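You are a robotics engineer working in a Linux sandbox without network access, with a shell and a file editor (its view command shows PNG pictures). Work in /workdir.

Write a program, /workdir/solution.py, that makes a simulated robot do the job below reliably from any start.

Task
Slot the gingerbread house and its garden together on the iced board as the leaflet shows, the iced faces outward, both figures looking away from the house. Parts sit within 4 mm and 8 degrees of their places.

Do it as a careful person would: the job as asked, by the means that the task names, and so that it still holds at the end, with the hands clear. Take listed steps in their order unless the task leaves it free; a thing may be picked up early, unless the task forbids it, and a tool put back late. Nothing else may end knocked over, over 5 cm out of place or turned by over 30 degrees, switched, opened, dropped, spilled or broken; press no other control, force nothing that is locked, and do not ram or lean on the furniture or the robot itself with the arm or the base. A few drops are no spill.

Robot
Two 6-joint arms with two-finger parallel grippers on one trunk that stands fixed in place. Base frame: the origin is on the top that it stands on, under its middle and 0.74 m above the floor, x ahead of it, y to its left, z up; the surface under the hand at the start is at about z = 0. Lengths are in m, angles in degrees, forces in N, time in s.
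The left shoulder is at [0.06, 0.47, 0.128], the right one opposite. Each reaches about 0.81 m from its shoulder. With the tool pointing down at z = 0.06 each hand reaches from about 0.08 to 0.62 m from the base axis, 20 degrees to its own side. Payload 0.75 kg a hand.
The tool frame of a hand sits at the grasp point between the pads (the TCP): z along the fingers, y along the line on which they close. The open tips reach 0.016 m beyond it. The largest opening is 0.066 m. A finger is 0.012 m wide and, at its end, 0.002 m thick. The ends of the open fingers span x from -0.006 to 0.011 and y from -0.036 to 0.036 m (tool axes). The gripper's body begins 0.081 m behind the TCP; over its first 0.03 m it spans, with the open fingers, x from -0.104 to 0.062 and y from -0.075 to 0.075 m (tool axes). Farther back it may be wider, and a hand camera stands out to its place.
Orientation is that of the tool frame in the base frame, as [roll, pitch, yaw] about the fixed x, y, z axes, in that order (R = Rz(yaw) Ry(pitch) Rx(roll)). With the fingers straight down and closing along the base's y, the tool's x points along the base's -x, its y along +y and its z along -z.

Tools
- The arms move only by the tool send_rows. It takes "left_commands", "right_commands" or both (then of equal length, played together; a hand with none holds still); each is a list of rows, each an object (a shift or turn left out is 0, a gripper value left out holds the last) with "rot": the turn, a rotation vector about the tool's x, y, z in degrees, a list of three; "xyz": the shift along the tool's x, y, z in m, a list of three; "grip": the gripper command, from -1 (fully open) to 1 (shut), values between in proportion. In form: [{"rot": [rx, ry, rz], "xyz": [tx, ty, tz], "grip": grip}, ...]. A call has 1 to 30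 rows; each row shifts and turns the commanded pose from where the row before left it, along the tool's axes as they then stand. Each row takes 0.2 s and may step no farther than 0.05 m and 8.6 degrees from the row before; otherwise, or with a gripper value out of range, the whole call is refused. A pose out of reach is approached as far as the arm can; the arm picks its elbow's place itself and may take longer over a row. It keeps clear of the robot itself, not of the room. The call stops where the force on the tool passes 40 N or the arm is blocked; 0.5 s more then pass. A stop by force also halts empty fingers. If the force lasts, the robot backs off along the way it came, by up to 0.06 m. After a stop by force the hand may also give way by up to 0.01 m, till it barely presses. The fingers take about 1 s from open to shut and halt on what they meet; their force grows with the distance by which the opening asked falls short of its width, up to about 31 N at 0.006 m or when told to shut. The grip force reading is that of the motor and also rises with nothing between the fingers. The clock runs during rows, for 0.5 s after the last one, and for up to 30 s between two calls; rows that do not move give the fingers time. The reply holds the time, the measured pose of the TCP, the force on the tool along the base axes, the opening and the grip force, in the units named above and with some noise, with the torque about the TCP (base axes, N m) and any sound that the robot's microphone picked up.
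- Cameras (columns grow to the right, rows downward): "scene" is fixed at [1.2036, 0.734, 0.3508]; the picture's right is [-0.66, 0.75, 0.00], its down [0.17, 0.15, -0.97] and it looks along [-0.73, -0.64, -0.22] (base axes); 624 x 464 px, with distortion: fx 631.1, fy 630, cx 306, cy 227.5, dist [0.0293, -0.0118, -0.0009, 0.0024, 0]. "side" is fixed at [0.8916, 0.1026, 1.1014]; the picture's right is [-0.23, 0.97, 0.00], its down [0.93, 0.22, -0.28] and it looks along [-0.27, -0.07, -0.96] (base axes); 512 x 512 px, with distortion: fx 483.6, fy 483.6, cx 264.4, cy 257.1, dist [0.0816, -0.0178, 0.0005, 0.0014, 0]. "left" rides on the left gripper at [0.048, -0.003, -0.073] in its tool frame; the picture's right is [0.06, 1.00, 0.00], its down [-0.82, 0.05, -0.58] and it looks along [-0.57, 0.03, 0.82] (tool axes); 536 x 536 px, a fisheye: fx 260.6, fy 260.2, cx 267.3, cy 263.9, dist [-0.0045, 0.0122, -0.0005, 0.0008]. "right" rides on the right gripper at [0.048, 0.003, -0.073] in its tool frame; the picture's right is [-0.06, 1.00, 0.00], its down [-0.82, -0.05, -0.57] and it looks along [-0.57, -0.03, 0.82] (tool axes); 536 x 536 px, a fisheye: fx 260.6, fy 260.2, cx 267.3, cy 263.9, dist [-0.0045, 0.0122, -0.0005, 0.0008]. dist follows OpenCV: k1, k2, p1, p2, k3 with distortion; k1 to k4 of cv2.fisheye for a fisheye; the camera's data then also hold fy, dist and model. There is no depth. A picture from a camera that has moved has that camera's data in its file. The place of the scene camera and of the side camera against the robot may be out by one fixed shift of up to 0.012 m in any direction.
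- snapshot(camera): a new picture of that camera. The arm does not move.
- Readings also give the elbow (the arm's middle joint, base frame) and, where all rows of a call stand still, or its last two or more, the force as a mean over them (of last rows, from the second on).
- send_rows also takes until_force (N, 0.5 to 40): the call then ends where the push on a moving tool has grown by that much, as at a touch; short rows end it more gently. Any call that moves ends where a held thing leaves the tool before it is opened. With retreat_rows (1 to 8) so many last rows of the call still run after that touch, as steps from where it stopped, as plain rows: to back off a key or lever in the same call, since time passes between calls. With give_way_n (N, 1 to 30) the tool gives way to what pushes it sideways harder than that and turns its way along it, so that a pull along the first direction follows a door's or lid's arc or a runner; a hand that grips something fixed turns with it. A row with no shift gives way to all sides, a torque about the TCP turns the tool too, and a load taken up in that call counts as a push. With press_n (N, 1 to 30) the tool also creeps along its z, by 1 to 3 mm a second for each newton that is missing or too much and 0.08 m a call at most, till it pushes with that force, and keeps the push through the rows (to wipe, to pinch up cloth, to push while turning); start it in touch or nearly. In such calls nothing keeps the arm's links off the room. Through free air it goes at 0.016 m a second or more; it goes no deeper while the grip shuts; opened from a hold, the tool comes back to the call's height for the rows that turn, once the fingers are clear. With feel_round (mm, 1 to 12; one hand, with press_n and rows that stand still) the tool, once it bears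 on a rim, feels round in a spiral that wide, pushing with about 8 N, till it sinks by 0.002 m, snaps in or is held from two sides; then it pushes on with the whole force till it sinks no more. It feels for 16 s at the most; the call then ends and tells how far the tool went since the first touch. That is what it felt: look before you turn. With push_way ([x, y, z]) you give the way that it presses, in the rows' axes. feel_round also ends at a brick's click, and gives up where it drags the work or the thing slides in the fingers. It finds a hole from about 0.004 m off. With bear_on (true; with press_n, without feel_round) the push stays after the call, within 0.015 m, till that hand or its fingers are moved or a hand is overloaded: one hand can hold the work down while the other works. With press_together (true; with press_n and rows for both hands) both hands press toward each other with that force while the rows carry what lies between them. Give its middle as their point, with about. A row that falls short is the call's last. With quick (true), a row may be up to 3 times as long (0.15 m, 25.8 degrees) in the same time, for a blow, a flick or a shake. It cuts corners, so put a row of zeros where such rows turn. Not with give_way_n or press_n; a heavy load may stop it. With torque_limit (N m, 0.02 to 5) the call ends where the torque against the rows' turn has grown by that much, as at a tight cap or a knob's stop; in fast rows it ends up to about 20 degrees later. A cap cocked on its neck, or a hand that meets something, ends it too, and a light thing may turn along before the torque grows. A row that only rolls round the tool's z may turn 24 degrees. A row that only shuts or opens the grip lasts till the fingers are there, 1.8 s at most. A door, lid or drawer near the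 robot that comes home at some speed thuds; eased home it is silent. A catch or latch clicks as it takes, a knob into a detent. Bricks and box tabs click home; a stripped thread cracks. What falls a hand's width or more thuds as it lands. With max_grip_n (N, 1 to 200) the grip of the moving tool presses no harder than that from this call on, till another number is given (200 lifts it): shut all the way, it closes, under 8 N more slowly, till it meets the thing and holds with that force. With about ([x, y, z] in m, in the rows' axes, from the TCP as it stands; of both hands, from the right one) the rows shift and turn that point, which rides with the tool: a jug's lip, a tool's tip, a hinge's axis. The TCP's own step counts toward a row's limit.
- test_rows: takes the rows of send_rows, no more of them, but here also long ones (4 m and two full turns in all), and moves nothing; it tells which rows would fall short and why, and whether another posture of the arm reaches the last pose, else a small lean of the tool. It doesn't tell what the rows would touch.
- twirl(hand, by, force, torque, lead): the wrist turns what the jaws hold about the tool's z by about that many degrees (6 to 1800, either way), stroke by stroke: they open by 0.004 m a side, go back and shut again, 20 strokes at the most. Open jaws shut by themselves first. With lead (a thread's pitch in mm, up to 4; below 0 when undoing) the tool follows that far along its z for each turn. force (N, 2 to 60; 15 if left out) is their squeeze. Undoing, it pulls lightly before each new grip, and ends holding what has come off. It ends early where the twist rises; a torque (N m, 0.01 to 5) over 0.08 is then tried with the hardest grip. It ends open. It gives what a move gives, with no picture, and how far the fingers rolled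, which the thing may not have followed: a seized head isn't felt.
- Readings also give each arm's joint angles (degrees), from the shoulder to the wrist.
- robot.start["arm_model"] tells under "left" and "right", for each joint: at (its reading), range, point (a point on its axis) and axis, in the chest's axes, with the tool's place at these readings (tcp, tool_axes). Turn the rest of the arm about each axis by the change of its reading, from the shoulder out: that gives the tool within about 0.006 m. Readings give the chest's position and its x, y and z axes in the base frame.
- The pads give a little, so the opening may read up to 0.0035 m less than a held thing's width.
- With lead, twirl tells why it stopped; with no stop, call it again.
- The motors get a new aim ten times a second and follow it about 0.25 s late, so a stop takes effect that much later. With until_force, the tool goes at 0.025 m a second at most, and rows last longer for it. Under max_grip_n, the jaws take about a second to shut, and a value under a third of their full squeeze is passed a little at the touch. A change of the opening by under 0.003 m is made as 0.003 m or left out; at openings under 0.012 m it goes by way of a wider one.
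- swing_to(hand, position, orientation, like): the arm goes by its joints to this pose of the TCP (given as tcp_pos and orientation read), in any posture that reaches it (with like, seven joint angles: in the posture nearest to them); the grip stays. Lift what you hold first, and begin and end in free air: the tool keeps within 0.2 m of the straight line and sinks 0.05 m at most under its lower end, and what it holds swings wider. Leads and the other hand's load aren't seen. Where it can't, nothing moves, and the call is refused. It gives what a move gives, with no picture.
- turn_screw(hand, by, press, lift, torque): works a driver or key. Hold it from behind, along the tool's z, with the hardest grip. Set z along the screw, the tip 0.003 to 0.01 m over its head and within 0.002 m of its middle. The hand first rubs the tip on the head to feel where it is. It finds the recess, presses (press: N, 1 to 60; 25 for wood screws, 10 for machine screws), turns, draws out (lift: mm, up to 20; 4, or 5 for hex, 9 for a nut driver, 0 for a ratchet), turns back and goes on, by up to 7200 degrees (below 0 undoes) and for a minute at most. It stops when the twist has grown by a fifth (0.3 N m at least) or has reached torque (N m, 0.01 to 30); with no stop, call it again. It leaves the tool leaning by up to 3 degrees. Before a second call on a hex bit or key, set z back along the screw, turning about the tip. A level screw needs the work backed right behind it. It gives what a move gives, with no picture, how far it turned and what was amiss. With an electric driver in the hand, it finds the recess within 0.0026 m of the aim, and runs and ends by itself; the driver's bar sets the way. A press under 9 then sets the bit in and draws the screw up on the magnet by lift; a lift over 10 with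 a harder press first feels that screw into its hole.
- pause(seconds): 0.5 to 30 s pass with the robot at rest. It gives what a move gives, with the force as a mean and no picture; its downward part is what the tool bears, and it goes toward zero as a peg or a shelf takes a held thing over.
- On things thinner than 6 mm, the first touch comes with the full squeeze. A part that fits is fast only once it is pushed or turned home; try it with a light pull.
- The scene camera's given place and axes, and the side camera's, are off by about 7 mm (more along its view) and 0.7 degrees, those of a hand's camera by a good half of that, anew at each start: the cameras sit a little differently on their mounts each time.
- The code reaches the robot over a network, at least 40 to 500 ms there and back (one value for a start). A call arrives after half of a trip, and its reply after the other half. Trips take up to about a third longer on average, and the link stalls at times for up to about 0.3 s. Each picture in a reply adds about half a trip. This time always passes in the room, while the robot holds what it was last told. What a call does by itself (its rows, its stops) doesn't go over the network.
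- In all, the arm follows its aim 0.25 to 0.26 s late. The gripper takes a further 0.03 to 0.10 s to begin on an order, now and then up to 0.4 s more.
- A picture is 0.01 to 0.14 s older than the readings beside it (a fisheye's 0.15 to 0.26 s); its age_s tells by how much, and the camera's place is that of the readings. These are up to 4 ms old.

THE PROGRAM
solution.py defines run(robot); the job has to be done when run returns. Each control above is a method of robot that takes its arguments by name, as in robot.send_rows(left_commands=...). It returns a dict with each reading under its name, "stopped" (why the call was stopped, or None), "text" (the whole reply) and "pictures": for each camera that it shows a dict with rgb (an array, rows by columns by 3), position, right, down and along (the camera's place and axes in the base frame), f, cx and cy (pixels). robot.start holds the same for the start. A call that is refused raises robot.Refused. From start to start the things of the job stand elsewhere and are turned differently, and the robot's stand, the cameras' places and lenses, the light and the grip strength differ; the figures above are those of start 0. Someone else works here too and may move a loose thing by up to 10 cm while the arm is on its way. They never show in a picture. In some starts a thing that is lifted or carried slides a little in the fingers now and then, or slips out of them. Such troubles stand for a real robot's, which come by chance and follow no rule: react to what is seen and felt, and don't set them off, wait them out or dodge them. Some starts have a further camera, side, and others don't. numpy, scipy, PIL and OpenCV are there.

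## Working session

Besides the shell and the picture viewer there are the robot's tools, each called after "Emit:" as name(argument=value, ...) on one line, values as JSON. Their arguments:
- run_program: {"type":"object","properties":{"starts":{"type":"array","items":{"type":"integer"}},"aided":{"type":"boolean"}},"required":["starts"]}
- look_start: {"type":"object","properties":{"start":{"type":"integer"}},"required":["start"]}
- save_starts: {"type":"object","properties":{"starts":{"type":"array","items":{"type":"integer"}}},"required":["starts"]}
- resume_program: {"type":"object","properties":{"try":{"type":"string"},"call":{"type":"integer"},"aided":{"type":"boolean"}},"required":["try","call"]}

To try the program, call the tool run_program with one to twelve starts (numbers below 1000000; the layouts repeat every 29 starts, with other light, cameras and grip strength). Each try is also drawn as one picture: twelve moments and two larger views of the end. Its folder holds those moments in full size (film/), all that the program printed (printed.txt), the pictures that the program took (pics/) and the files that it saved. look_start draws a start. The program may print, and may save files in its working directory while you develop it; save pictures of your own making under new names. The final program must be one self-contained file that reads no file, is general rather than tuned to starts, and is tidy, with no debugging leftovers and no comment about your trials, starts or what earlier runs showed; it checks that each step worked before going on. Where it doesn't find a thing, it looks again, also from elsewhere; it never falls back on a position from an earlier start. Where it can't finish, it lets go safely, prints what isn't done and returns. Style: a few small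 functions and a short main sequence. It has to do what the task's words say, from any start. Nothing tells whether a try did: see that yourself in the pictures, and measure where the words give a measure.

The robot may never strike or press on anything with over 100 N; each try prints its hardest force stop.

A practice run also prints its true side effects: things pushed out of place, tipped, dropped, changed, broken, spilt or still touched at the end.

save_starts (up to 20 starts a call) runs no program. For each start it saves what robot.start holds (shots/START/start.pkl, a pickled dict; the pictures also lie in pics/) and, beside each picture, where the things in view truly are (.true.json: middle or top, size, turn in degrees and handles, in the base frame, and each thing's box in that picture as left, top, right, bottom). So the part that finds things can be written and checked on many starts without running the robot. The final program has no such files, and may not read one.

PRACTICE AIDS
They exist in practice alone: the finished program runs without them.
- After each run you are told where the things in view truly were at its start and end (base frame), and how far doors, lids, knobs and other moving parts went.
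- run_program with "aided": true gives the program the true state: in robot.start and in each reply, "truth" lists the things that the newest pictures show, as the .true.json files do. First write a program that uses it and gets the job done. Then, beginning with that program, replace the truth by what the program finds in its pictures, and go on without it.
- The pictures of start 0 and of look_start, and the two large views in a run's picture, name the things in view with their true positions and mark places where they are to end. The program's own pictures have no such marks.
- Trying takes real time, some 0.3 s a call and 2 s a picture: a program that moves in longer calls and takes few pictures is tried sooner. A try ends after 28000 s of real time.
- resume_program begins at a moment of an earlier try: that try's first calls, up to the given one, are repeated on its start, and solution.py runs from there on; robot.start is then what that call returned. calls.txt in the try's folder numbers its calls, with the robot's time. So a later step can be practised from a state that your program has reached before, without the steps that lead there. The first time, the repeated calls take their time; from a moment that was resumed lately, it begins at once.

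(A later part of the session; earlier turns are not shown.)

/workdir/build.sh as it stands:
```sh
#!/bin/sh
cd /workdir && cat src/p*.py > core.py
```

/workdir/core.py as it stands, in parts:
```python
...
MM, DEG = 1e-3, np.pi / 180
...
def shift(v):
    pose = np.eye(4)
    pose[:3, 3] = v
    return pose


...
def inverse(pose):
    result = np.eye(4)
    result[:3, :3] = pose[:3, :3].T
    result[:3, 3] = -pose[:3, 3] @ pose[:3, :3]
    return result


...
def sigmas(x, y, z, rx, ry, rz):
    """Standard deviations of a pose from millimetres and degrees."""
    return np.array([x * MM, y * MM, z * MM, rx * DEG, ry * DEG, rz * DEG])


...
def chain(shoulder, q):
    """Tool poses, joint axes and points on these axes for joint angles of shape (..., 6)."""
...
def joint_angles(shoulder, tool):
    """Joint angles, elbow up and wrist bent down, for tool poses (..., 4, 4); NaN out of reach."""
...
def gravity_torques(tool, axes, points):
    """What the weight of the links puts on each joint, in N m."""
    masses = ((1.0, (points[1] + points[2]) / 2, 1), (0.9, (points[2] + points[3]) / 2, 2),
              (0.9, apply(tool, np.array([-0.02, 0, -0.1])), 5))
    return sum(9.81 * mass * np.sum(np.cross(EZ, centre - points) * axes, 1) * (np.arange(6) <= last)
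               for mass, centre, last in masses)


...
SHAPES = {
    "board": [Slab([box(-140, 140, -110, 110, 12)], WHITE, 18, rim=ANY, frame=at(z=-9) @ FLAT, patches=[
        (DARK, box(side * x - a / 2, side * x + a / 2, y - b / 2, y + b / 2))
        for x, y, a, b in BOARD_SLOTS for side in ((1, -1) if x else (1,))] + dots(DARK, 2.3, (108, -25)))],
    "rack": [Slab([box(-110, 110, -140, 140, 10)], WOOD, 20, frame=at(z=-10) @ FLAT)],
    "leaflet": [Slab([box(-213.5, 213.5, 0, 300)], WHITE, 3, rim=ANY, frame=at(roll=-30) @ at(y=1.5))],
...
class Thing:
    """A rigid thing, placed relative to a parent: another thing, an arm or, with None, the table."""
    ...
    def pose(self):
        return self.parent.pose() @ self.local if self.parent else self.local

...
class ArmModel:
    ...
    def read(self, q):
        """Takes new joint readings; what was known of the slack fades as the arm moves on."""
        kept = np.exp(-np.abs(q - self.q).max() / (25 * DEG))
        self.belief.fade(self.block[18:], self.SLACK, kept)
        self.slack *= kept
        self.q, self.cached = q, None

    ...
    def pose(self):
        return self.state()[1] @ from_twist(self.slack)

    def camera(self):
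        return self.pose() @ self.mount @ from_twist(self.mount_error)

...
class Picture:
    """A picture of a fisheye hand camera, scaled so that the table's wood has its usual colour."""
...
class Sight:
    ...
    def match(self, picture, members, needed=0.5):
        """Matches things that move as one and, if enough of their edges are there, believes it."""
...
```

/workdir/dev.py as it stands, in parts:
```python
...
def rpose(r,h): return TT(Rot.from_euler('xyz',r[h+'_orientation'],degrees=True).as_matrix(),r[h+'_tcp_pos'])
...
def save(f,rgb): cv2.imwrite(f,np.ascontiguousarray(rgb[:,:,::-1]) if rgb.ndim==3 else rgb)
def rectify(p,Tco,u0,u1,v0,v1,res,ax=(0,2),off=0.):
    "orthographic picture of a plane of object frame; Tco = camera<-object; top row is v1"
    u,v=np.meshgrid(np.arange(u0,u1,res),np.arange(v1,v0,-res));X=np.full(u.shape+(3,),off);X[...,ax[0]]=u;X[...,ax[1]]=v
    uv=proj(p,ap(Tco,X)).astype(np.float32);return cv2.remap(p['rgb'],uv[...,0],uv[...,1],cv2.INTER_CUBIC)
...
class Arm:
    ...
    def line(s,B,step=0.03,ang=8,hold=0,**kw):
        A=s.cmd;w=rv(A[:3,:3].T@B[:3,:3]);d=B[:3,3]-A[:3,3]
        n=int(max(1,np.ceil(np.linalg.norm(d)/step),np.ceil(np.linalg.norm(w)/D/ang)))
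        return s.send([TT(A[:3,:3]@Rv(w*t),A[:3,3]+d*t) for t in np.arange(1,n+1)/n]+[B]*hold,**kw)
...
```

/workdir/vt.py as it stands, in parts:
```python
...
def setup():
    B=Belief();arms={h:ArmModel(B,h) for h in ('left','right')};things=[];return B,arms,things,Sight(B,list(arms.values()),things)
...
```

```bash
cd /workdir && cat t1.py vt.py dev.py && cat runs/012_start1/solution.py
```

```text
from vt import *
WIDE=sigmas(10,10,0.4,0.05,0.05,4);SEAT=sigmas(.3,.3,.15,.3,.1,.6)
ims=[]
for s in map(int,sys.argv[1:]):
    log=pickle.load(open(f'runs/012_start{s}/log.pkl','rb'));B,A,things,S=setup()
    for h in A: feed(A[h],log[0][1])
    board=Thing(B,'board',None,at(0,0,-900),WIDE);things.append(board);racks={}
    for h in A:
        racks[h]=Thing(B,'rack',None,at(0,0,-900),WIDE);things.append(racks[h])
        things+=[Thing(B,k,racks[h],p,SEAT) for k,p in RACKS[h]]
    found=set();n=0;t0=time.time();out=''
    for e in log[1:]:
        a=A[e[1]]
        if e[0]=='move': feed(a,e[3]);continue
        pic=Picture(a,e[2]);r=racks[a.name];t=time.time();out+=' |'
        for hd in (board,racks['left'],racks['right']):
            if hd in found: ok=S.match(pic,S.family(hd));f=S.family(hd);out+=' %s%d'%('+' if ok else '-',100*sum(x.support*x.edges_seen for x in f)/max(1,sum(x.edges_seen for x in f)))
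        if r not in found and S.locate(pic,r,at(z=20),((.35,.65),sorted((a.side*.15,a.side*.55))),np.arange(60,121,5)*DEG,WIDE): found.add(r);out+=' R'
        if board not in found and n%7 in(1,2) and S.locate(pic,board,at(z=18),((.35,.65),(-.2,.2)),np.arange(0,360,5)*DEG,WIDE): found.add(board);out+=' B'
        if n%7 in (0,2,4): ims.append(draw(S,pic,things,k=1))
        n+=1
    print(s,'%.1fs'%(time.time()-t0),out)
    th=truth(s);tb=[t for t in th if 'board' in t['name']][0];P=board.pose()
    o='   board %s %.1f'%(np.round((P[:2,3]-tb['centre'][:2])*1e3,1),wrap(heading(P)-tb['yaw']*DEG)/DEG)
    for k,nm in (('door','chocolate door'),('man','gingerbread man')):
        t=[t for t in th if t['name']==nm][0];P=[x for x in things if x.kind==k][0].pose();o+=' %s %s %.1f'%(k,np.round((P[:2,3]-t['centre'][:2])*1e3,1),wrap(heading(P)-t['yaw']*DEG)/DEG)
    print(o,[np.round(a.offsets/DEG,1) for a in A.values()])
dev.save('w/m.png',dev.mosaic(ims[:6],3))
"""offline vision helpers"""
import pickle,json,glob,time,sys
from core import *
import core,dev
np.set_printoptions(precision=3,suppress=True,linewidth=170)
def setup():
    B=Belief();arms={h:ArmModel(B,h) for h in ('left','right')};things=[];return B,arms,things,Sight(B,list(arms.values()),things)
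def feed(a,r):
    a.read(joint_angles(a.shoulder,dev.rpose(r,a.name)));a.opening=r[a.name+'_width']
def draw(S,pic,members,im=None,k=2):
    if im is None: im=cv2.resize(np.uint8(np.clip(pic.rgb*255,0,255)),None,fx=k,fy=k,interpolation=cv2.INTER_CUBIC)
    o,p,n,i,u=S.outline(pic,members,np.eye(4),600)
    if len(p)==0: return im
    px=pic.project(p);off,sc=pic.find_edges(px,n,i,u,3);good=((np.abs(off)<1.2)&(sc>0.15)).any(1)
    for (x,y),g in zip(px,good): cv2.circle(im,(int((x+.5)*k*16-8),int((y+.5)*k*16-8)),14,(0,255,255) if g else (255,0,255),-1,cv2.LINE_AA,4)
    return im
def truth(s):
    th={}
    for f in glob.glob(f'/workdir/shots/{s%29}/pics/*.true.json'):
        for t in json.load(open(f))['things']: th[(t['name'],tuple(t['centre']))]=t
    return list(th.values())
"""development helpers"""
import numpy as np, json, pickle, cv2, time, os
from scipy.spatial.transform import Rotation as Rot
np.set_printoptions(precision=4,suppress=True,linewidth=170)
D=np.pi/180
def Rx(a): c,s=np.cos(a),np.sin(a); return np.array([[1,0,0],[0,c,-s],[0,s,c]])
def Ry(a): c,s=np.cos(a),np.sin(a); return np.array([[c,0,s],[0,1,0],[-s,0,c]])
def Rz(a): c,s=np.cos(a),np.sin(a); return np.array([[c,-s,0],[s,c,0],[0,0,1]])
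def TT(R=np.eye(3),p=(0,0,0)):
    T=np.eye(4);T[:3,:3]=R;T[:3,3]=p;return T
def inv(T): return TT(T[:3,:3].T,-T[:3,:3].T@T[:3,3])
def unit(v): v=np.asarray(v,float); return v/np.linalg.norm(v)
def rv(R): return Rot.from_matrix(R).as_rotvec()
def Rv(v): return Rot.from_rotvec(v).as_matrix()
SH={'left':np.array([0.06,0.47,0.128]),'right':np.array([0.06,-0.47,0.128])}
SG={'left':np.array([-1,1,1,-1,1,-1]),'right':np.ones(6)}
LO=np.array([-175,-104,2,-175,-105,-175])*D; HI=np.array([175,70,178,175,126,175])*D
def fk(h,q,full=False):
    R0=Rz(q[0]);R1=R0@Ry(q[1]);e=SH[h]+R1@[0.05955,0,0.3];R2=R1@Ry(q[2]);w=e+R2[:,2]*0.3
    R3=R2@Rz(q[3]);R4=R3@Ry(q[4]);R5=R4@Rz(q[5]);T=TT(R5,w+R5[:,2]*0.1998)
    if not full: return T
    ax=np.array([[0,0,1],R0[:,1],R1[:,1],R2[:,2],R3[:,1],R4[:,2]]);pt=np.array([SH[h],SH[h],e,w,w,w])
    return T,ax,pt
def jac(h,q):
    T,ax,pt=fk(h,q,True); return np.vstack([np.cross(ax,T[:3,3]-pt).T,ax.T])
def wrap(a): return (a+np.pi)%(2*np.pi)-np.pi
def iks(h,T):
    w=T[:3,3]-T[:3,2]*0.1998-SH[h];q0=np.arctan2(w[1],w[0]);r=np.hypot(w[0],w[1]);L=np.hypot(0.05955,0.3);a0=np.arctan2(0.05955,0.3)
    c=(r*r+w[2]**2-L*L-0.09)/(2*L*0.3)
    if abs(c)>1: return []
    b=np.arccos(c);q1=np.arctan2(r,w[2])-np.arctan2(0.3*np.sin(b),L+0.3*c)-a0;q2=b+a0
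    M=(Rz(q0)@Ry(q1+q2)).T@T[:3,:3];out=[]
    for s in (1,-1):
        q4=s*np.arccos(np.clip(M[2,2],-1,1));q3=np.arctan2(s*M[1,2],s*M[0,2]);q5=np.arctan2(s*M[2,1],-s*M[2,0])
        q=np.array([q0,q1,q2,q3,q4,q5])
        if (q>LO).all() and (q<HI).all(): out.append(q)
    return out
def ik(h,T,near):
    s=iks(h,T)
    return min(s,key=lambda q:np.abs(q-near).sum()) if s else None
def rpose(r,h): return TT(Rot.from_euler('xyz',r[h+'_orientation'],degrees=True).as_matrix(),r[h+'_tcp_pos'])
def rq(r,h): return np.delete(np.array(r[h+'_joint angles'],float),2)*D*SG[h]
def campose(p):
    R=np.array([p['right'],p['down'],p['along']],float).T;u,_,v=np.linalg.svd(R);return TT(u@v,p['position'])
def _cm(s):
    R=np.array([[0.0598*s,0.9982,0],[-0.8163,0.049*s,-0.5755],[-0.5745,0.0344*s,0.8178]]).T;u,_,v=np.linalg.svd(R);return TT(u@v,[0.0478,-0.003*s,-0.0726])
CAM={'left':_cm(1),'right':_cm(-1)}
def proj(p,X):
    "camera-frame points -> pixels"
    X=np.asarray(X,float);k=p['dist']
    if p['model']=='fisheye':
        r=np.hypot(X[...,0],X[...,1])+1e-12;t=np.arctan2(r,X[...,2]);t2=t*t
        s=t*(1+t2*(k[0]+t2*(k[1]+t2*(k[2]+t2*k[3]))))/r;x=X[...,0]*s;y=X[...,1]*s
    else:
        a=X[...,0]/X[...,2];b=X[...,1]/X[...,2];r2=a*a+b*b;s=1+r2*(k[0]+r2*(k[1]+r2*k[4]))
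        x=a*s+2*k[2]*a*b+k[3]*(r2+2*a*a);y=b*s+k[2]*(r2+2*b*b)+2*k[3]*a*b
    return np.stack([p['f']*x+p['cx'],p['fy']*y+p['cy']],-1)
def rays(p,uv):
    uv=np.asarray(uv,float);x=(uv[...,0]-p['cx'])/p['f'];y=(uv[...,1]-p['cy'])/p['fy'];k=p['dist']
    if p['model']=='fisheye':
        d=np.hypot(x,y)+1e-12;t=d.copy()
        for _ in range(8): t2=t*t;t=d/(1+t2*(k[0]+t2*(k[1]+t2*(k[2]+t2*k[3]))))
        return np.stack([np.sin(t)*x/d,np.sin(t)*y/d,np.cos(t)],-1)
    a,b=x.copy(),y.copy()
    for _ in range(8):
        r2=a*a+b*b;s=1+r2*(k[0]+r2*(k[1]+r2*k[4]));a,b=(x-2*k[2]*a*b-k[3]*(r2+2*a*a))/s,(y-k[2]*(r2+2*b*b)-2*k[3]*a*b)/s
    v=np.stack([a,b,np.ones_like(a)],-1);return v/np.linalg.norm(v,axis=-1,keepdims=True)
def ap(T,X): return np.asarray(X,float)@T[:3,:3].T+T[:3,3]
def loadpic(f):
    p=json.load(open(f.replace('.png','.json')));p['rgb']=cv2.imread(f)[:,:,::-1].copy();return p
def save(f,rgb): cv2.imwrite(f,np.ascontiguousarray(rgb[:,:,::-1]) if rgb.ndim==3 else rgb)
def rectify(p,Tco,u0,u1,v0,v1,res,ax=(0,2),off=0.):
    "orthographic picture of a plane of object frame; Tco = camera<-object; top row is v1"
    u,v=np.meshgrid(np.arange(u0,u1,res),np.arange(v1,v0,-res));X=np.full(u.shape+(3,),off);X[...,ax[0]]=u;X[...,ax[1]]=v
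    uv=proj(p,ap(Tco,X)).astype(np.float32);return cv2.remap(p['rgb'],uv[...,0],uv[...,1],cv2.INTER_CUBIC)
def mosaic(ims,n):
    H=max(i.shape[0] for i in ims);W=max(i.shape[1] for i in ims)
    ims=[np.pad(i,((0,H-i.shape[0]),(0,W-i.shape[1]),(0,0))) for i in ims]
    while len(ims)%n: ims.append(ims[0]*0)
    return np.vstack([np.hstack(ims[i:i+n]) for i in range(0,len(ims),n)])
def tool(p,z,y):
    z=unit(z);y=unit(np.asarray(y,float)-z*np.dot(y,z));return TT(np.array([np.cross(y,z),y,z]).T,p)
class Arm:
    def __init__(s,robot,h,log):
        s.robot=robot;s.h=h;s.r=robot.start;s.cmd=rpose(s.r,h);s.q=rq(s.r,h);s.log=log
    def send(s,poses,grip=None,**kw):
        rows=[];A=s.cmd
        for B in poses:
            d=inv(A)@B;rows.append({'xyz':d[:3,3].tolist(),'rot':(rv(d[:3,:3])/D).tolist()});A=B
        if grip is not None: rows[0]['grip']=float(grip)
        for i in range(0,len(rows),30):
            s.r=s.robot.send_rows(**{s.h+'_commands':rows[i:i+30]},**kw)
            s.cmd=poses[min(i+29,len(rows)-1)];s.q=rq(s.r,s.h)
            s.log.append(('move',s.h,s.cmd.copy(),{k:v for k,v in s.r.items() if k!='pictures'},kw))
            if s.r['stopped']: print('STOPPED',s.r['stopped']);s.cmd=rpose(s.r,s.h);break
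        return s.r
    def line(s,B,step=0.03,ang=8,hold=0,**kw):
        A=s.cmd;w=rv(A[:3,:3].T@B[:3,:3]);d=B[:3,3]-A[:3,3]
        n=int(max(1,np.ceil(np.linalg.norm(d)/step),np.ceil(np.linalg.norm(w)/D/ang)))
        return s.send([TT(A[:3,:3]@Rv(w*t),A[:3,3]+d*t) for t in np.arange(1,n+1)/n]+[B]*hold,**kw)
    def joint(s,B,hold=0,**kw):
        q0=ik(s.h,s.cmd,s.q);q0=s.q if q0 is None else q0
        q1=B if B.ndim==1 else ik(s.h,B,q0)
        if q1 is None: print('unreachable');return None
        n=1
        while True:
            P=[fk(s.h,q0+(q1-q0)*t) for t in np.arange(1,n+1)/n]
            if np.abs(q1-q0).max()/n<10*D and all(np.linalg.norm(a[:3,3]-b[:3,3])<0.04 and np.linalg.norm(rv(a[:3,:3].T@b[:3,:3]))<8*D for a,b in zip([s.cmd]+P,P)): break
            n+=1
        return s.send(P+[P[-1]]*hold,**kw)
    def grip(s,g,**kw): return s.send([s.cmd],grip=g,**kw)
    def snap(s,tag=''):
        r=s.robot.snapshot(camera=s.h);p=r['pictures'][s.h];s.log.append(('pic',s.h,p,tag,r.get('truth')));return p
    def show(s,tag=''):
        r=s.r;h=s.h;T=rpose(r,h);print(tag,'t',r['time_s'],'pos',T[:3,3],'err mm',np.round((T[:3,3]-s.cmd[:3,3])*1e3,1),np.round(rv(T[:3,:3]@s.cmd[:3,:3].T)/D,1),'F',r[h+'_contact_force'],'w',r[h+'_width'],r[h+'_finger_force'],r['stopped'])
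import sys; sys.path.insert(0,'/workdir')
from dev import *
VIEWS=[((0.42,0.33,0.27),0,0,0),((0.45,0.25,0.27),80,0,0),((0.45,0.13,0.24),70,20,70),((0.50,0.20,0.25),135,10,80),((0.55,0.33,0.22),160,10,0),((0.42,0.48,0.22),50,25,60),((0.45,0.28,0.22),-40,20,-30)]
def view(h,p,look,tilt,toward):
    s=1 if h=='left' else -1
    d=Rz(-s*look*D)[:,0];t=Rz(-s*toward*D)[:,0];z=t*np.sin(tilt*D)-np.array([0,0,np.cos(tilt*D)])
    return tool([p[0],s*p[1],p[2]],z,np.cross(z,-d))
def run(robot):
    log=[];A={h:Arm(robot,h,log) for h in SH}
    for h,a in A.items():
        a.line(TT(a.cmd[:3,:3],[max(a.cmd[0,3],0.33),a.cmd[1,3],max(a.cmd[2,3],0.27)]));a.joint(view(h,*VIEWS[0]))
    for h,a in A.items():
        for v in VIEWS:
            a.joint(view(h,*v),hold=2);a.snap()
        a.joint(view(h,*VIEWS[0]))
    log.insert(0,('start',{k:v for k,v in robot.start.items()}))
    pickle.dump(log,open('log.pkl','wb'))
```

```bash
cd /workdir && ./build.sh && python3 t1.py 1 2 3 4 5 7 13 18 22 15 2>&1 | tail -40
```

```text
1 2.1s  | R | +72 B | +98 +100 | +100 +78 | +98 +71 | +94 +81 | +99 +76 | +99 -0 R | +98 +79 +90 | +99 +81 +97 | +98 +91 +86 | +98 -0 +89 | +98 +77 +90 | +100 -0 +92
   board [1.8 1.2] 0.2 door [1.1 2.3] -0.1 man [1.8 0.7] 0.5 [array([-0.8, -0.1, -0.6,  2.1, -1. , -3.4]), array([ 0.2,  0.4, -0.9, -0. ,  0.1,  0.3])]
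2 2.0s  | R | +71 B | +97 +87 | +100 +65 | +98 +68 | +90 +77 | +100 +76 | +99 -0 R | +98 +79 +93 | +97 +73 +96 | +97 -0 +85 | +96 -0 +83 | +75 +71 +83 | +95 -0 +91
   board [0.1 0.2] -0.3 door [-0.1  0.8] -0.7 man [ 0.9 -0.2] 0.2 [array([-2.1, -0.3, -0.6,  5. , -1. , -5.1]), array([ 0.9, -0.1, -0.5, -1.7, -1. , -0.1])]
3 2.1s  | R | +68 B | +98 +97 | +99 +87 | +95 +80 | +97 +81 | +100 +77 | +99 -0 R | +94 +64 +82 | +98 +85 +97 | +99 +74 +88 | +98 -0 +89 | +87 -0 +92 | +100 -0 +91
   board [-2.7  1.5] 1.0 door [-0.8  2.2] 0.3 man [-5.3  1.2] 0.9 [array([ 1.6,  0.2, -0.8, -3.5,  2.4, -0.2]), array([ 0.8,  0.2, -0.8, -1.3, -0.2, -0.2])]
4 2.1s  | R | +79 B | +98 +86 | +96 +77 | +92 +67 | +93 +74 | +97 +83 | +100 +97 R | +96 +76 +86 | +95 +76 +88 | +98 +78 +83 | +96 +75 +87 | +95 +56 +85 | +92 -0 +89
   board [ 4.4 -4.1] -0.9 door [ 0.9 -4.6] -0.9 man [ 8.  -6.3] -0.5 [array([-2.8,  0.4, -1.9,  5.6, -2.3,  1.4]), array([-1.2,  0. , -0.7,  2. ,  0.2,  0. ])]
5 2.1s  | R | +78 B | +99 +96 | +98 +85 | +97 +75 | +93 +72 | +97 +82 | +99 -0 R | +98 +74 +90 | +96 +73 -0 | +98 +90 +86 | +95 -0 +89 | +97 +63 +83 | +96 -0 +87
   board [2.  0.6] -0.1 door [2.9 1.7] 0.3 man [0.8 0.8] 0.2 [array([ 1.1, -0.1, -0.9, -2.9, -0. , -0.3]), array([ 0.4,  0.4, -1. , -0.7, -0.6, -1.8])]
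7 2.1s  | R | +71 B | +97 -0 | +100 +64 | +98 +71 | +98 +82 | +98 +77 | +100 -0 R | +98 +71 +91 | +98 +70 +96 | +98 -0 +86 | +98 -0 +88 | +90 +63 +88 | +98 -0 +89
   board [-1.  -2.6] 0.0 door [-1.3 -2.5] -0.6 man [-0.6 -2.5] 0.7 [array([ 1.2,  0.4, -1.3, -3.7,  1.2, -1.9]), array([ 0.7,  0.1, -0.7, -2.4,  1.3, -1.5])]
13 2.0s  | R | +73 B | -31 -20 | +98 +69 | +97 +76 | +85 +85 | +98 +77 | +100 -0 R | +95 +82 +92 | +98 +84 +97 | +98 -0 +89 | +100 -0 +82 | +97 +66 +85 | +98 -0 +91
   board [0.8 0.1] 0.0 door [-0.6 -0.5] -0.4 man [ 1.2 -1.1] 0.2 [array([-1. ,  0. , -1.7,  2. , -0.2, -5. ]), array([-0.1, -0.3, -0.4,  0.5, -0.4, -1.9])]
18 2.0s  | R | +80 B | +96 -0 | +99 +63 | +100 +65 | +99 +89 | +96 +78 | +98 -0 R | +99 +77 +92 | +77 +79 +96 | +98 -0 +92 | +96 -0 +85 | +94 +66 +88 | +87 -0 +95
   board [-1.  -0.5] -0.4 door [-2.9 -1.1] -0.0 man [ 0.1 -1.1] -0.1 [array([-1.4, -0.2, -0.4,  3.1, -0.5, -2.8]), array([ 0.5,  0.4, -0.8, -1.5,  1.1,  0.5])]
22 2.1s  | R | +67 B | +99 +97 | +98 +76 | +95 +84 | +96 +75 | +95 +71 | +99 -0 R | +99 +75 +82 | +100 +80 +93 | +98 +78 +87 | +100 -0 +87 | +100 -0 +90 | +100 -0 +84
   board [ 1.3 -2. ] -0.5 door [-0.2 -1.4] 0.1 man [ 2.3 -2.5] -0.8 [array([-0.4,  0. , -0.7,  0.1, -0.6,  0.1]), array([ 0.3,  0.8, -1.6, -1.2,  1.2,  1.4])]
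15 2.1s  | R | +76 B | +98 -0 | +97 +67 | +100 +69 | +92 +80 | +100 +78 | -0 -0 R | +99 +79 +90 | +99 +73 +96 | +97 +84 +91 | +100 -0 +88 | +85 -0 +92 | -0 -0 +92
   board [1.6 0. ] -0.0 door [0.2 0.2] -0.2 man [ 3.2 -0.7] 0.0 [array([-0.8,  0.1, -1. ,  1.8, -0.6,  1.1]), array([-1.3,  0.1, -0.5,  3.2,  0.2,  3.2])]
```

View /workdir/start0/pics/000_side.png

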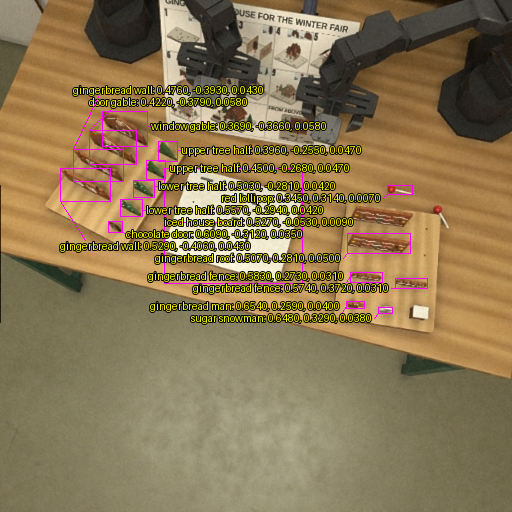

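View /workdir/w/m.png

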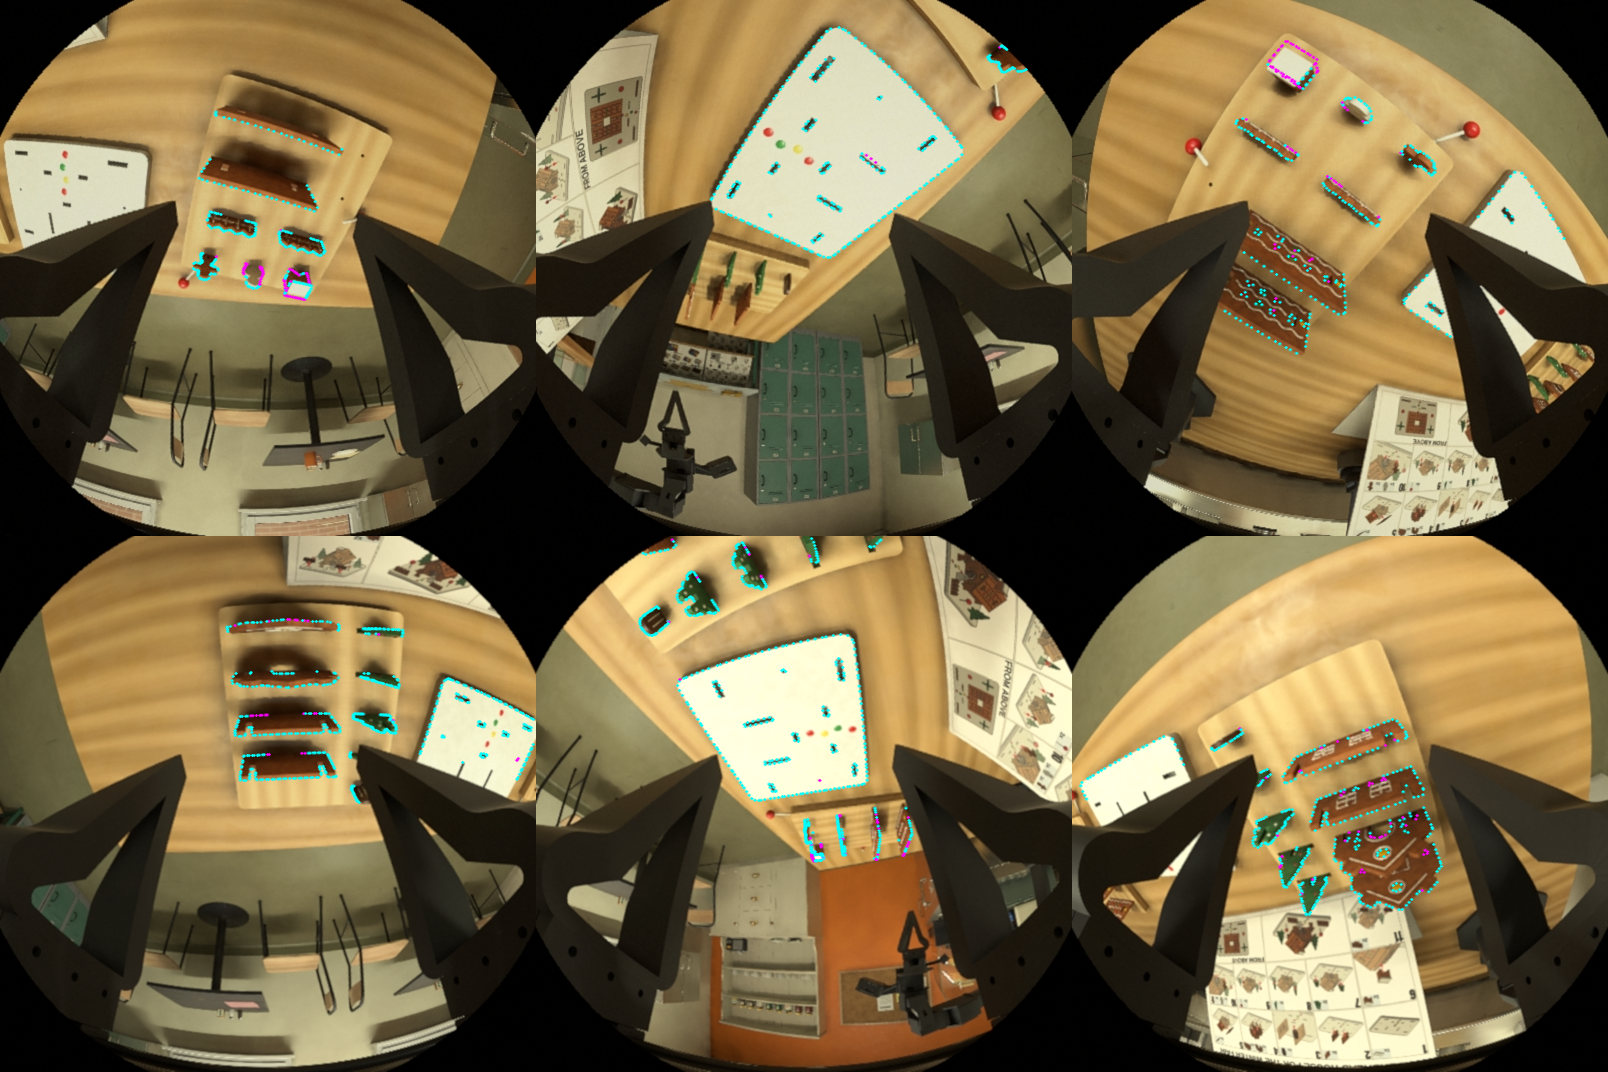

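```bash
cd /workdir && cat > t2.py <<'EOF'
from vt import *
for s in (1,2,3,4,5,7,13,15,18,22):
    log=pickle.load(open(f'runs/012_start{s}/log.pkl','rb'))
    for h in ('left','right'):
        sh=dev.SH[h];prev=joint_angles(sh,dev.rpose(log[0][1],h));E=[];Sg=[];Tq=[]
        for e in log[1:]:
            if e[0]!='move' or e[1]!=h: continue
            qc=joint_angles(sh,e[2]);qr=joint_angles(sh,dev.rpose(e[3],h))
            d=(qc-prev)/DEG;prev=qc;E.append((qc-qr)/DEG);Sg.append(np.where(np.abs(d)>3,np.sign(d),0));Tq.append(gravity_torques(*chain(sh,qr)))
        E,Sg,Tq=map(np.array,(E,Sg,Tq));o=''
        for j in range(6):
            k=Sg[:,j]!=0;A=np.c_[Sg[k,j],np.ones(k.sum())];x=np.linalg.lstsq(A,E[k,j],rcond=None)[0];o+=' | %.2f %+.2f ~%.2f'%(x[0],x[1],np.std(A@x-E[k,j]))
        print('%2d'%s,h[0],o)
EOF
python3 t2.py; ls -la --time-style=full-iso runs/012_start*/log.pkl | awk '{print $7,$9}' | sort
```

```text
 1 l  | 0.21 +0.35 ~0.28 | 0.74 -0.68 ~0.47 | 0.36 -0.14 ~0.30 | 0.08 -1.01 ~0.18 | 0.16 -0.08 ~0.23 | 0.25 +0.30 ~0.25
 1 r  | 0.14 +0.27 ~0.25 | 1.01 -0.51 ~0.13 | 0.27 -0.04 ~0.32 | 0.06 -0.47 ~0.27 | 0.22 -0.08 ~0.31 | 0.38 +0.19 ~0.18
 2 l  | 0.14 +0.58 ~0.30 | 0.76 -0.60 ~0.51 | 0.38 -0.51 ~0.39 | 0.20 -1.06 ~0.12 | 0.13 +0.13 ~0.27 | 0.22 +0.44 ~0.36
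 2 r  | 0.12 -0.37 ~0.25 | 0.82 -0.79 ~0.42 | 0.63 -0.15 ~0.32 | 0.25 +0.90 ~0.28 | 0.45 +0.02 ~0.28 | 0.20 -0.32 ~0.31
 3 l  | -0.02 -0.18 ~0.14 | 1.01 -0.41 ~0.22 | 0.53 -0.15 ~0.30 | 0.07 +0.34 ~0.29 | 0.28 +0.07 ~0.23 | 0.33 -0.19 ~0.26
 3 r  | 0.08 +0.39 ~0.15 | 0.89 -0.29 ~0.18 | 0.20 -0.14 ~0.39 | 0.17 -0.71 ~0.29 | 0.14 -0.04 ~0.26 | 0.33 +0.29 ~0.30
 4 l  | 0.08 +0.38 ~0.18 | 0.88 -0.86 ~0.28 | 0.42 -0.21 ~0.27 | 0.19 -0.89 ~0.29 | 0.12 +0.09 ~0.11 | 0.13 +0.29 ~0.23
 4 r  | 0.07 +0.18 ~0.18 | 1.20 -0.67 ~0.25 | 0.34 -0.11 ~0.39 | 0.00 -0.53 ~0.24 | 0.16 -0.10 ~0.27 | 0.32 +0.23 ~0.20
 5 l  | 0.09 +0.50 ~0.08 | 0.78 -0.77 ~0.28 | 0.37 -0.26 ~0.17 | 0.14 -0.99 ~0.22 | 0.18 +0.04 ~0.22 | 0.06 +0.40 ~0.11
 5 r  | 0.05 +0.32 ~0.16 | 1.12 -0.40 ~0.32 | 0.53 -0.18 ~0.36 | 0.19 -0.71 ~0.27 | 0.46 +0.07 ~0.22 | 0.23 +0.22 ~0.23
 7 l  | 0.20 +0.26 ~0.17 | 0.97 -1.05 ~0.40 | 0.41 -0.02 ~0.44 | 0.04 -0.82 ~0.23 | 0.20 -0.15 ~0.37 | 0.13 +0.19 ~0.21
 7 r  | 0.16 +0.45 ~0.15 | 1.03 -0.28 ~0.27 | 0.16 -0.31 ~0.37 | 0.21 -0.83 ~0.21 | 0.16 +0.08 ~0.24 | 0.23 +0.29 ~0.24
13 l  | 0.12 -0.11 ~0.20 | 1.01 -0.44 ~0.36 | 0.36 -0.04 ~0.37 | 0.08 +0.29 ~0.32 | 0.15 -0.02 ~0.20 | 0.26 -0.10 ~0.25
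13 r  | 0.12 +0.37 ~0.24 | 1.18 -0.60 ~0.19 | 0.40 -0.09 ~0.51 | 0.18 -0.85 ~0.14 | 0.28 -0.15 ~0.34 | 0.33 +0.29 ~0.31
15 l  | 0.12 -0.18 ~0.16 | 1.22 -0.66 ~0.18 | 0.52 +0.02 ~0.15 | 0.14 +0.41 ~0.20 | 0.36 -0.13 ~0.21 | 0.30 -0.26 ~0.10
15 r  | 0.13 -0.46 ~0.10 | 0.75 -0.60 ~0.32 | 0.32 -0.35 ~0.12 | 0.07 +1.02 ~0.29 | 0.18 +0.13 ~0.09 | 0.24 -0.41 ~0.14
18 l  | 0.14 +0.48 ~0.18 | 0.90 -0.96 ~0.40 | 0.71 -0.26 ~0.31 | 0.08 -0.99 ~0.17 | 0.47 +0.01 ~0.32 | 0.26 +0.31 ~0.11
18 r  | 0.05 +0.43 ~0.24 | 1.25 -0.20 ~0.25 | 0.56 -0.34 ~0.46 | 0.18 -0.94 ~0.22 | 0.48 +0.06 ~0.29 | 0.37 +0.37 ~0.26
22 l  | 0.04 -0.34 ~0.15 | 1.11 -0.53 ~0.27 | 0.35 +0.01 ~0.18 | 0.10 +0.56 ~0.28 | 0.27 -0.11 ~0.14 | 0.38 -0.31 ~0.24
22 r  | 0.02 +0.25 ~0.15 | 1.15 -0.40 ~0.20 | 0.56 -0.30 ~0.27 | 0.10 -0.54 ~0.31 | 0.34 +0.07 ~0.16 | 0.23 +0.25 ~0.29
23:58:15.976752506 runs/012_start4/log.pkl
23:58:19.456752633 runs/012_start2/log.pkl
23:58:21.432752706 runs/012_start22/log.pkl
23:58:23.852752794 runs/012_start7/log.pkl
23:58:49.472753730 runs/012_start13/log.pkl
23:58:52.920753856 runs/012_start18/log.pkl
23:58:56.364753982 runs/012_start3/log.pkl
23:58:56.884754001 runs/012_start1/log.pkl
23:59:17.276754747 runs/012_start15/log.pkl
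23:59:22.228754928 runs/012_start5/log.pkl
```

```bash
cd /workdir && cat > t3.py <<'EOF'
from vt import *
V=pickle.load(open('w/V.pkl','rb'));th=json.load(open(glob.glob('shots/0/pics/*side.true.json')[0]))['things']
for i in V: print(i,th[i]['name'] if i<len(th) else 'chimney',th[i]['size'] if i<len(th) else '',len(V[i]),[(round(np.linalg.norm(v[1][:3,3]),3),v[2]) for v in V[i]])
EOF
python3 t3.py
```

```text
10 gingerbread wall [0.112, 0.006, 0.066] 3 [(np.float64(0.132), np.float64(-1.0)), (np.float64(0.135), np.float64(-1.0)), (np.float64(0.133), np.float64(-1.0))]
2 door gable [0.112, 0.006, 0.099] 3 [(np.float64(0.131), np.float64(-1.0)), (np.float64(0.133), np.float64(-1.0)), (np.float64(0.135), np.float64(-1.0))]
3 window gable [0.112, 0.006, 0.099] 3 [(np.float64(0.131), np.float64(-1.0)), (np.float64(0.13), np.float64(-1.0)), (np.float64(0.137), np.float64(-1.0))]
11 lower tree half [0.052, 0.006, 0.064] 3 [(np.float64(0.134), np.float64(-1.0)), (np.float64(0.128), np.float64(-1.0)), (np.float64(0.144), np.float64(-1.0))]
12 upper tree half [0.052, 0.006, 0.078] 3 [(np.float64(0.135), np.float64(-1.0)), (np.float64(0.128), np.float64(-1.0)), (np.float64(0.148), np.float64(-1.0))]
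1 chocolate door [0.024, 0.006, 0.05] 3 [(np.float64(0.137), np.float64(-1.0)), (np.float64(0.127), np.float64(-1.0)), (np.float64(0.158), np.float64(-1.0))]
14 gingerbread roof [0.124, 0.006, 0.084] 3 [(np.float64(0.125), np.float64(-1.0)), (np.float64(0.13), np.float64(-1.0)), (np.float64(0.126), np.float64(-1.0))]
13 gingerbread fence [0.064, 0.006, 0.042] 3 [(np.float64(0.122), np.float64(-1.0)), (np.float64(0.125), np.float64(-1.0)), (np.float64(0.129), np.float64(-1.0))]
5 sugar snowman [0.03, 0.006, 0.055] 3 [(np.float64(0.122), np.float64(-1.0)), (np.float64(0.122), np.float64(-1.0)), (np.float64(0.131), np.float64(-1.0))]
4 gingerbread man [0.036, 0.006, 0.061] 3 [(np.float64(0.124), np.float64(1.0)), (np.float64(0.121), np.float64(1.0)), (np.float64(0.139), np.float64(1.0))]
16 chimney  5 [(np.float64(0.124), np.float64(-1.0)), (np.float64(0.121), np.float64(-1.0)), (np.float64(0.138), np.float64(-1.0)), (np.float64(0.123), np.float64(-1.0)), (np.float64(0.117), np.float64(-1.0))]Traceback (most recent call last):
  File "/workdir/t3.py", line 3, in <module>
    for i in V: print(i,th[i]['name'] if i<len(th) else 'chimney',th[i]['size'] if i<len(th) else '',len(V[i]),[(round(np.linalg.norm(v[1][:3,3]),3),v[2]) for v in V[i]])
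                                         ^^^^^^^^^
TypeError: '<' not supported between instances of 'str' and 'int'
```

```bash
cd /workdir && cat > t3.py <<'EOF'
from vt import *
V=pickle.load(open('w/V.pkl','rb'));print([k for k in V])
K={10:'wall',2:'door gable',3:'window gable',11:'lower tree',12:'upper tree',1:'door',14:'roof',13:'fence',5:'snowman',4:'man'}
ims=[]
for i,k in K.items():
    B,A,things,S=setup();a=A['left'];a.read(np.array([0,0,60,0,60,0])*DEG);a.white_balance=np.ones(3);A['right'].read(a.q)
    p,T,side=V[i][0];sl=SHAPES[k][0];cz=sl.centre[2]-(0.0 if 'gable' not in k else 0)
    pic=Picture(a,p);local=a.mount@T@shift((0,0,-cz))
    th=Thing(B,k,a,local,sigmas(1.5,1.5,1.5,1.5,1.5,1.5));things.append(th);S.arms=[]
    import types
    oc=S.cast
    for _ in range(2): ok=S.match(pic,[th],0.2)
    Tc=inverse(a.camera())@th.pose();print(k,ok,round(th.support,2),th.edges_seen)
    e=sl.extent;c=sl.centre;res=0.000125 if e[0]<0.04 else 0.00025;m=0.003
    im=dev.rectify(p,Tc,-e[0]-m,e[0]+m,c[2]-e[2]-m,c[2]+e[2]+m,res,off=side*0.003);im=np.uint8(255*(im/255.)**0.7)
    for s0,d in zip(sl.starts,sl.sides):
        f=lambda q:(int((q[0]+e[0]+m)/res*16),int((c[2]+e[2]+m-q[1])/res*16))
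        cv2.line(im,f(s0),f(s0+d),(0,255,255),1,cv2.LINE_AA,4)
    ims.append(im)
dev.save('w/m.png',np.vstack([np.pad(x,((0,0),(0,2100-x.shape[1]),(0,0))) for x in (np.hstack([np.pad(i,((0,440-i.shape[0]),(0,0),(0,0))) for i in (ims[0],ims[1],ims[2],ims[6])]),np.hstack([np.pad(i,((0,680-i.shape[0]),(0,0),(0,0))) for i in (ims[3],ims[4],ims[5],ims[8],ims[9])]))]))
EOF
python3 t3.py
```

```text
[10, 2, 3, 11, 12, 1, 14, 13, 5, 4, 16, 'raw']
wall True 0.95 240
door gable True 0.88 296
window gable True 0.89 244
lower tree True 0.8 220
upper tree True 0.87 183
door True 0.85 111
roof True 0.86 296
fence True 0.6 172
snowman False 0.15 142
man True 0.45 174
```

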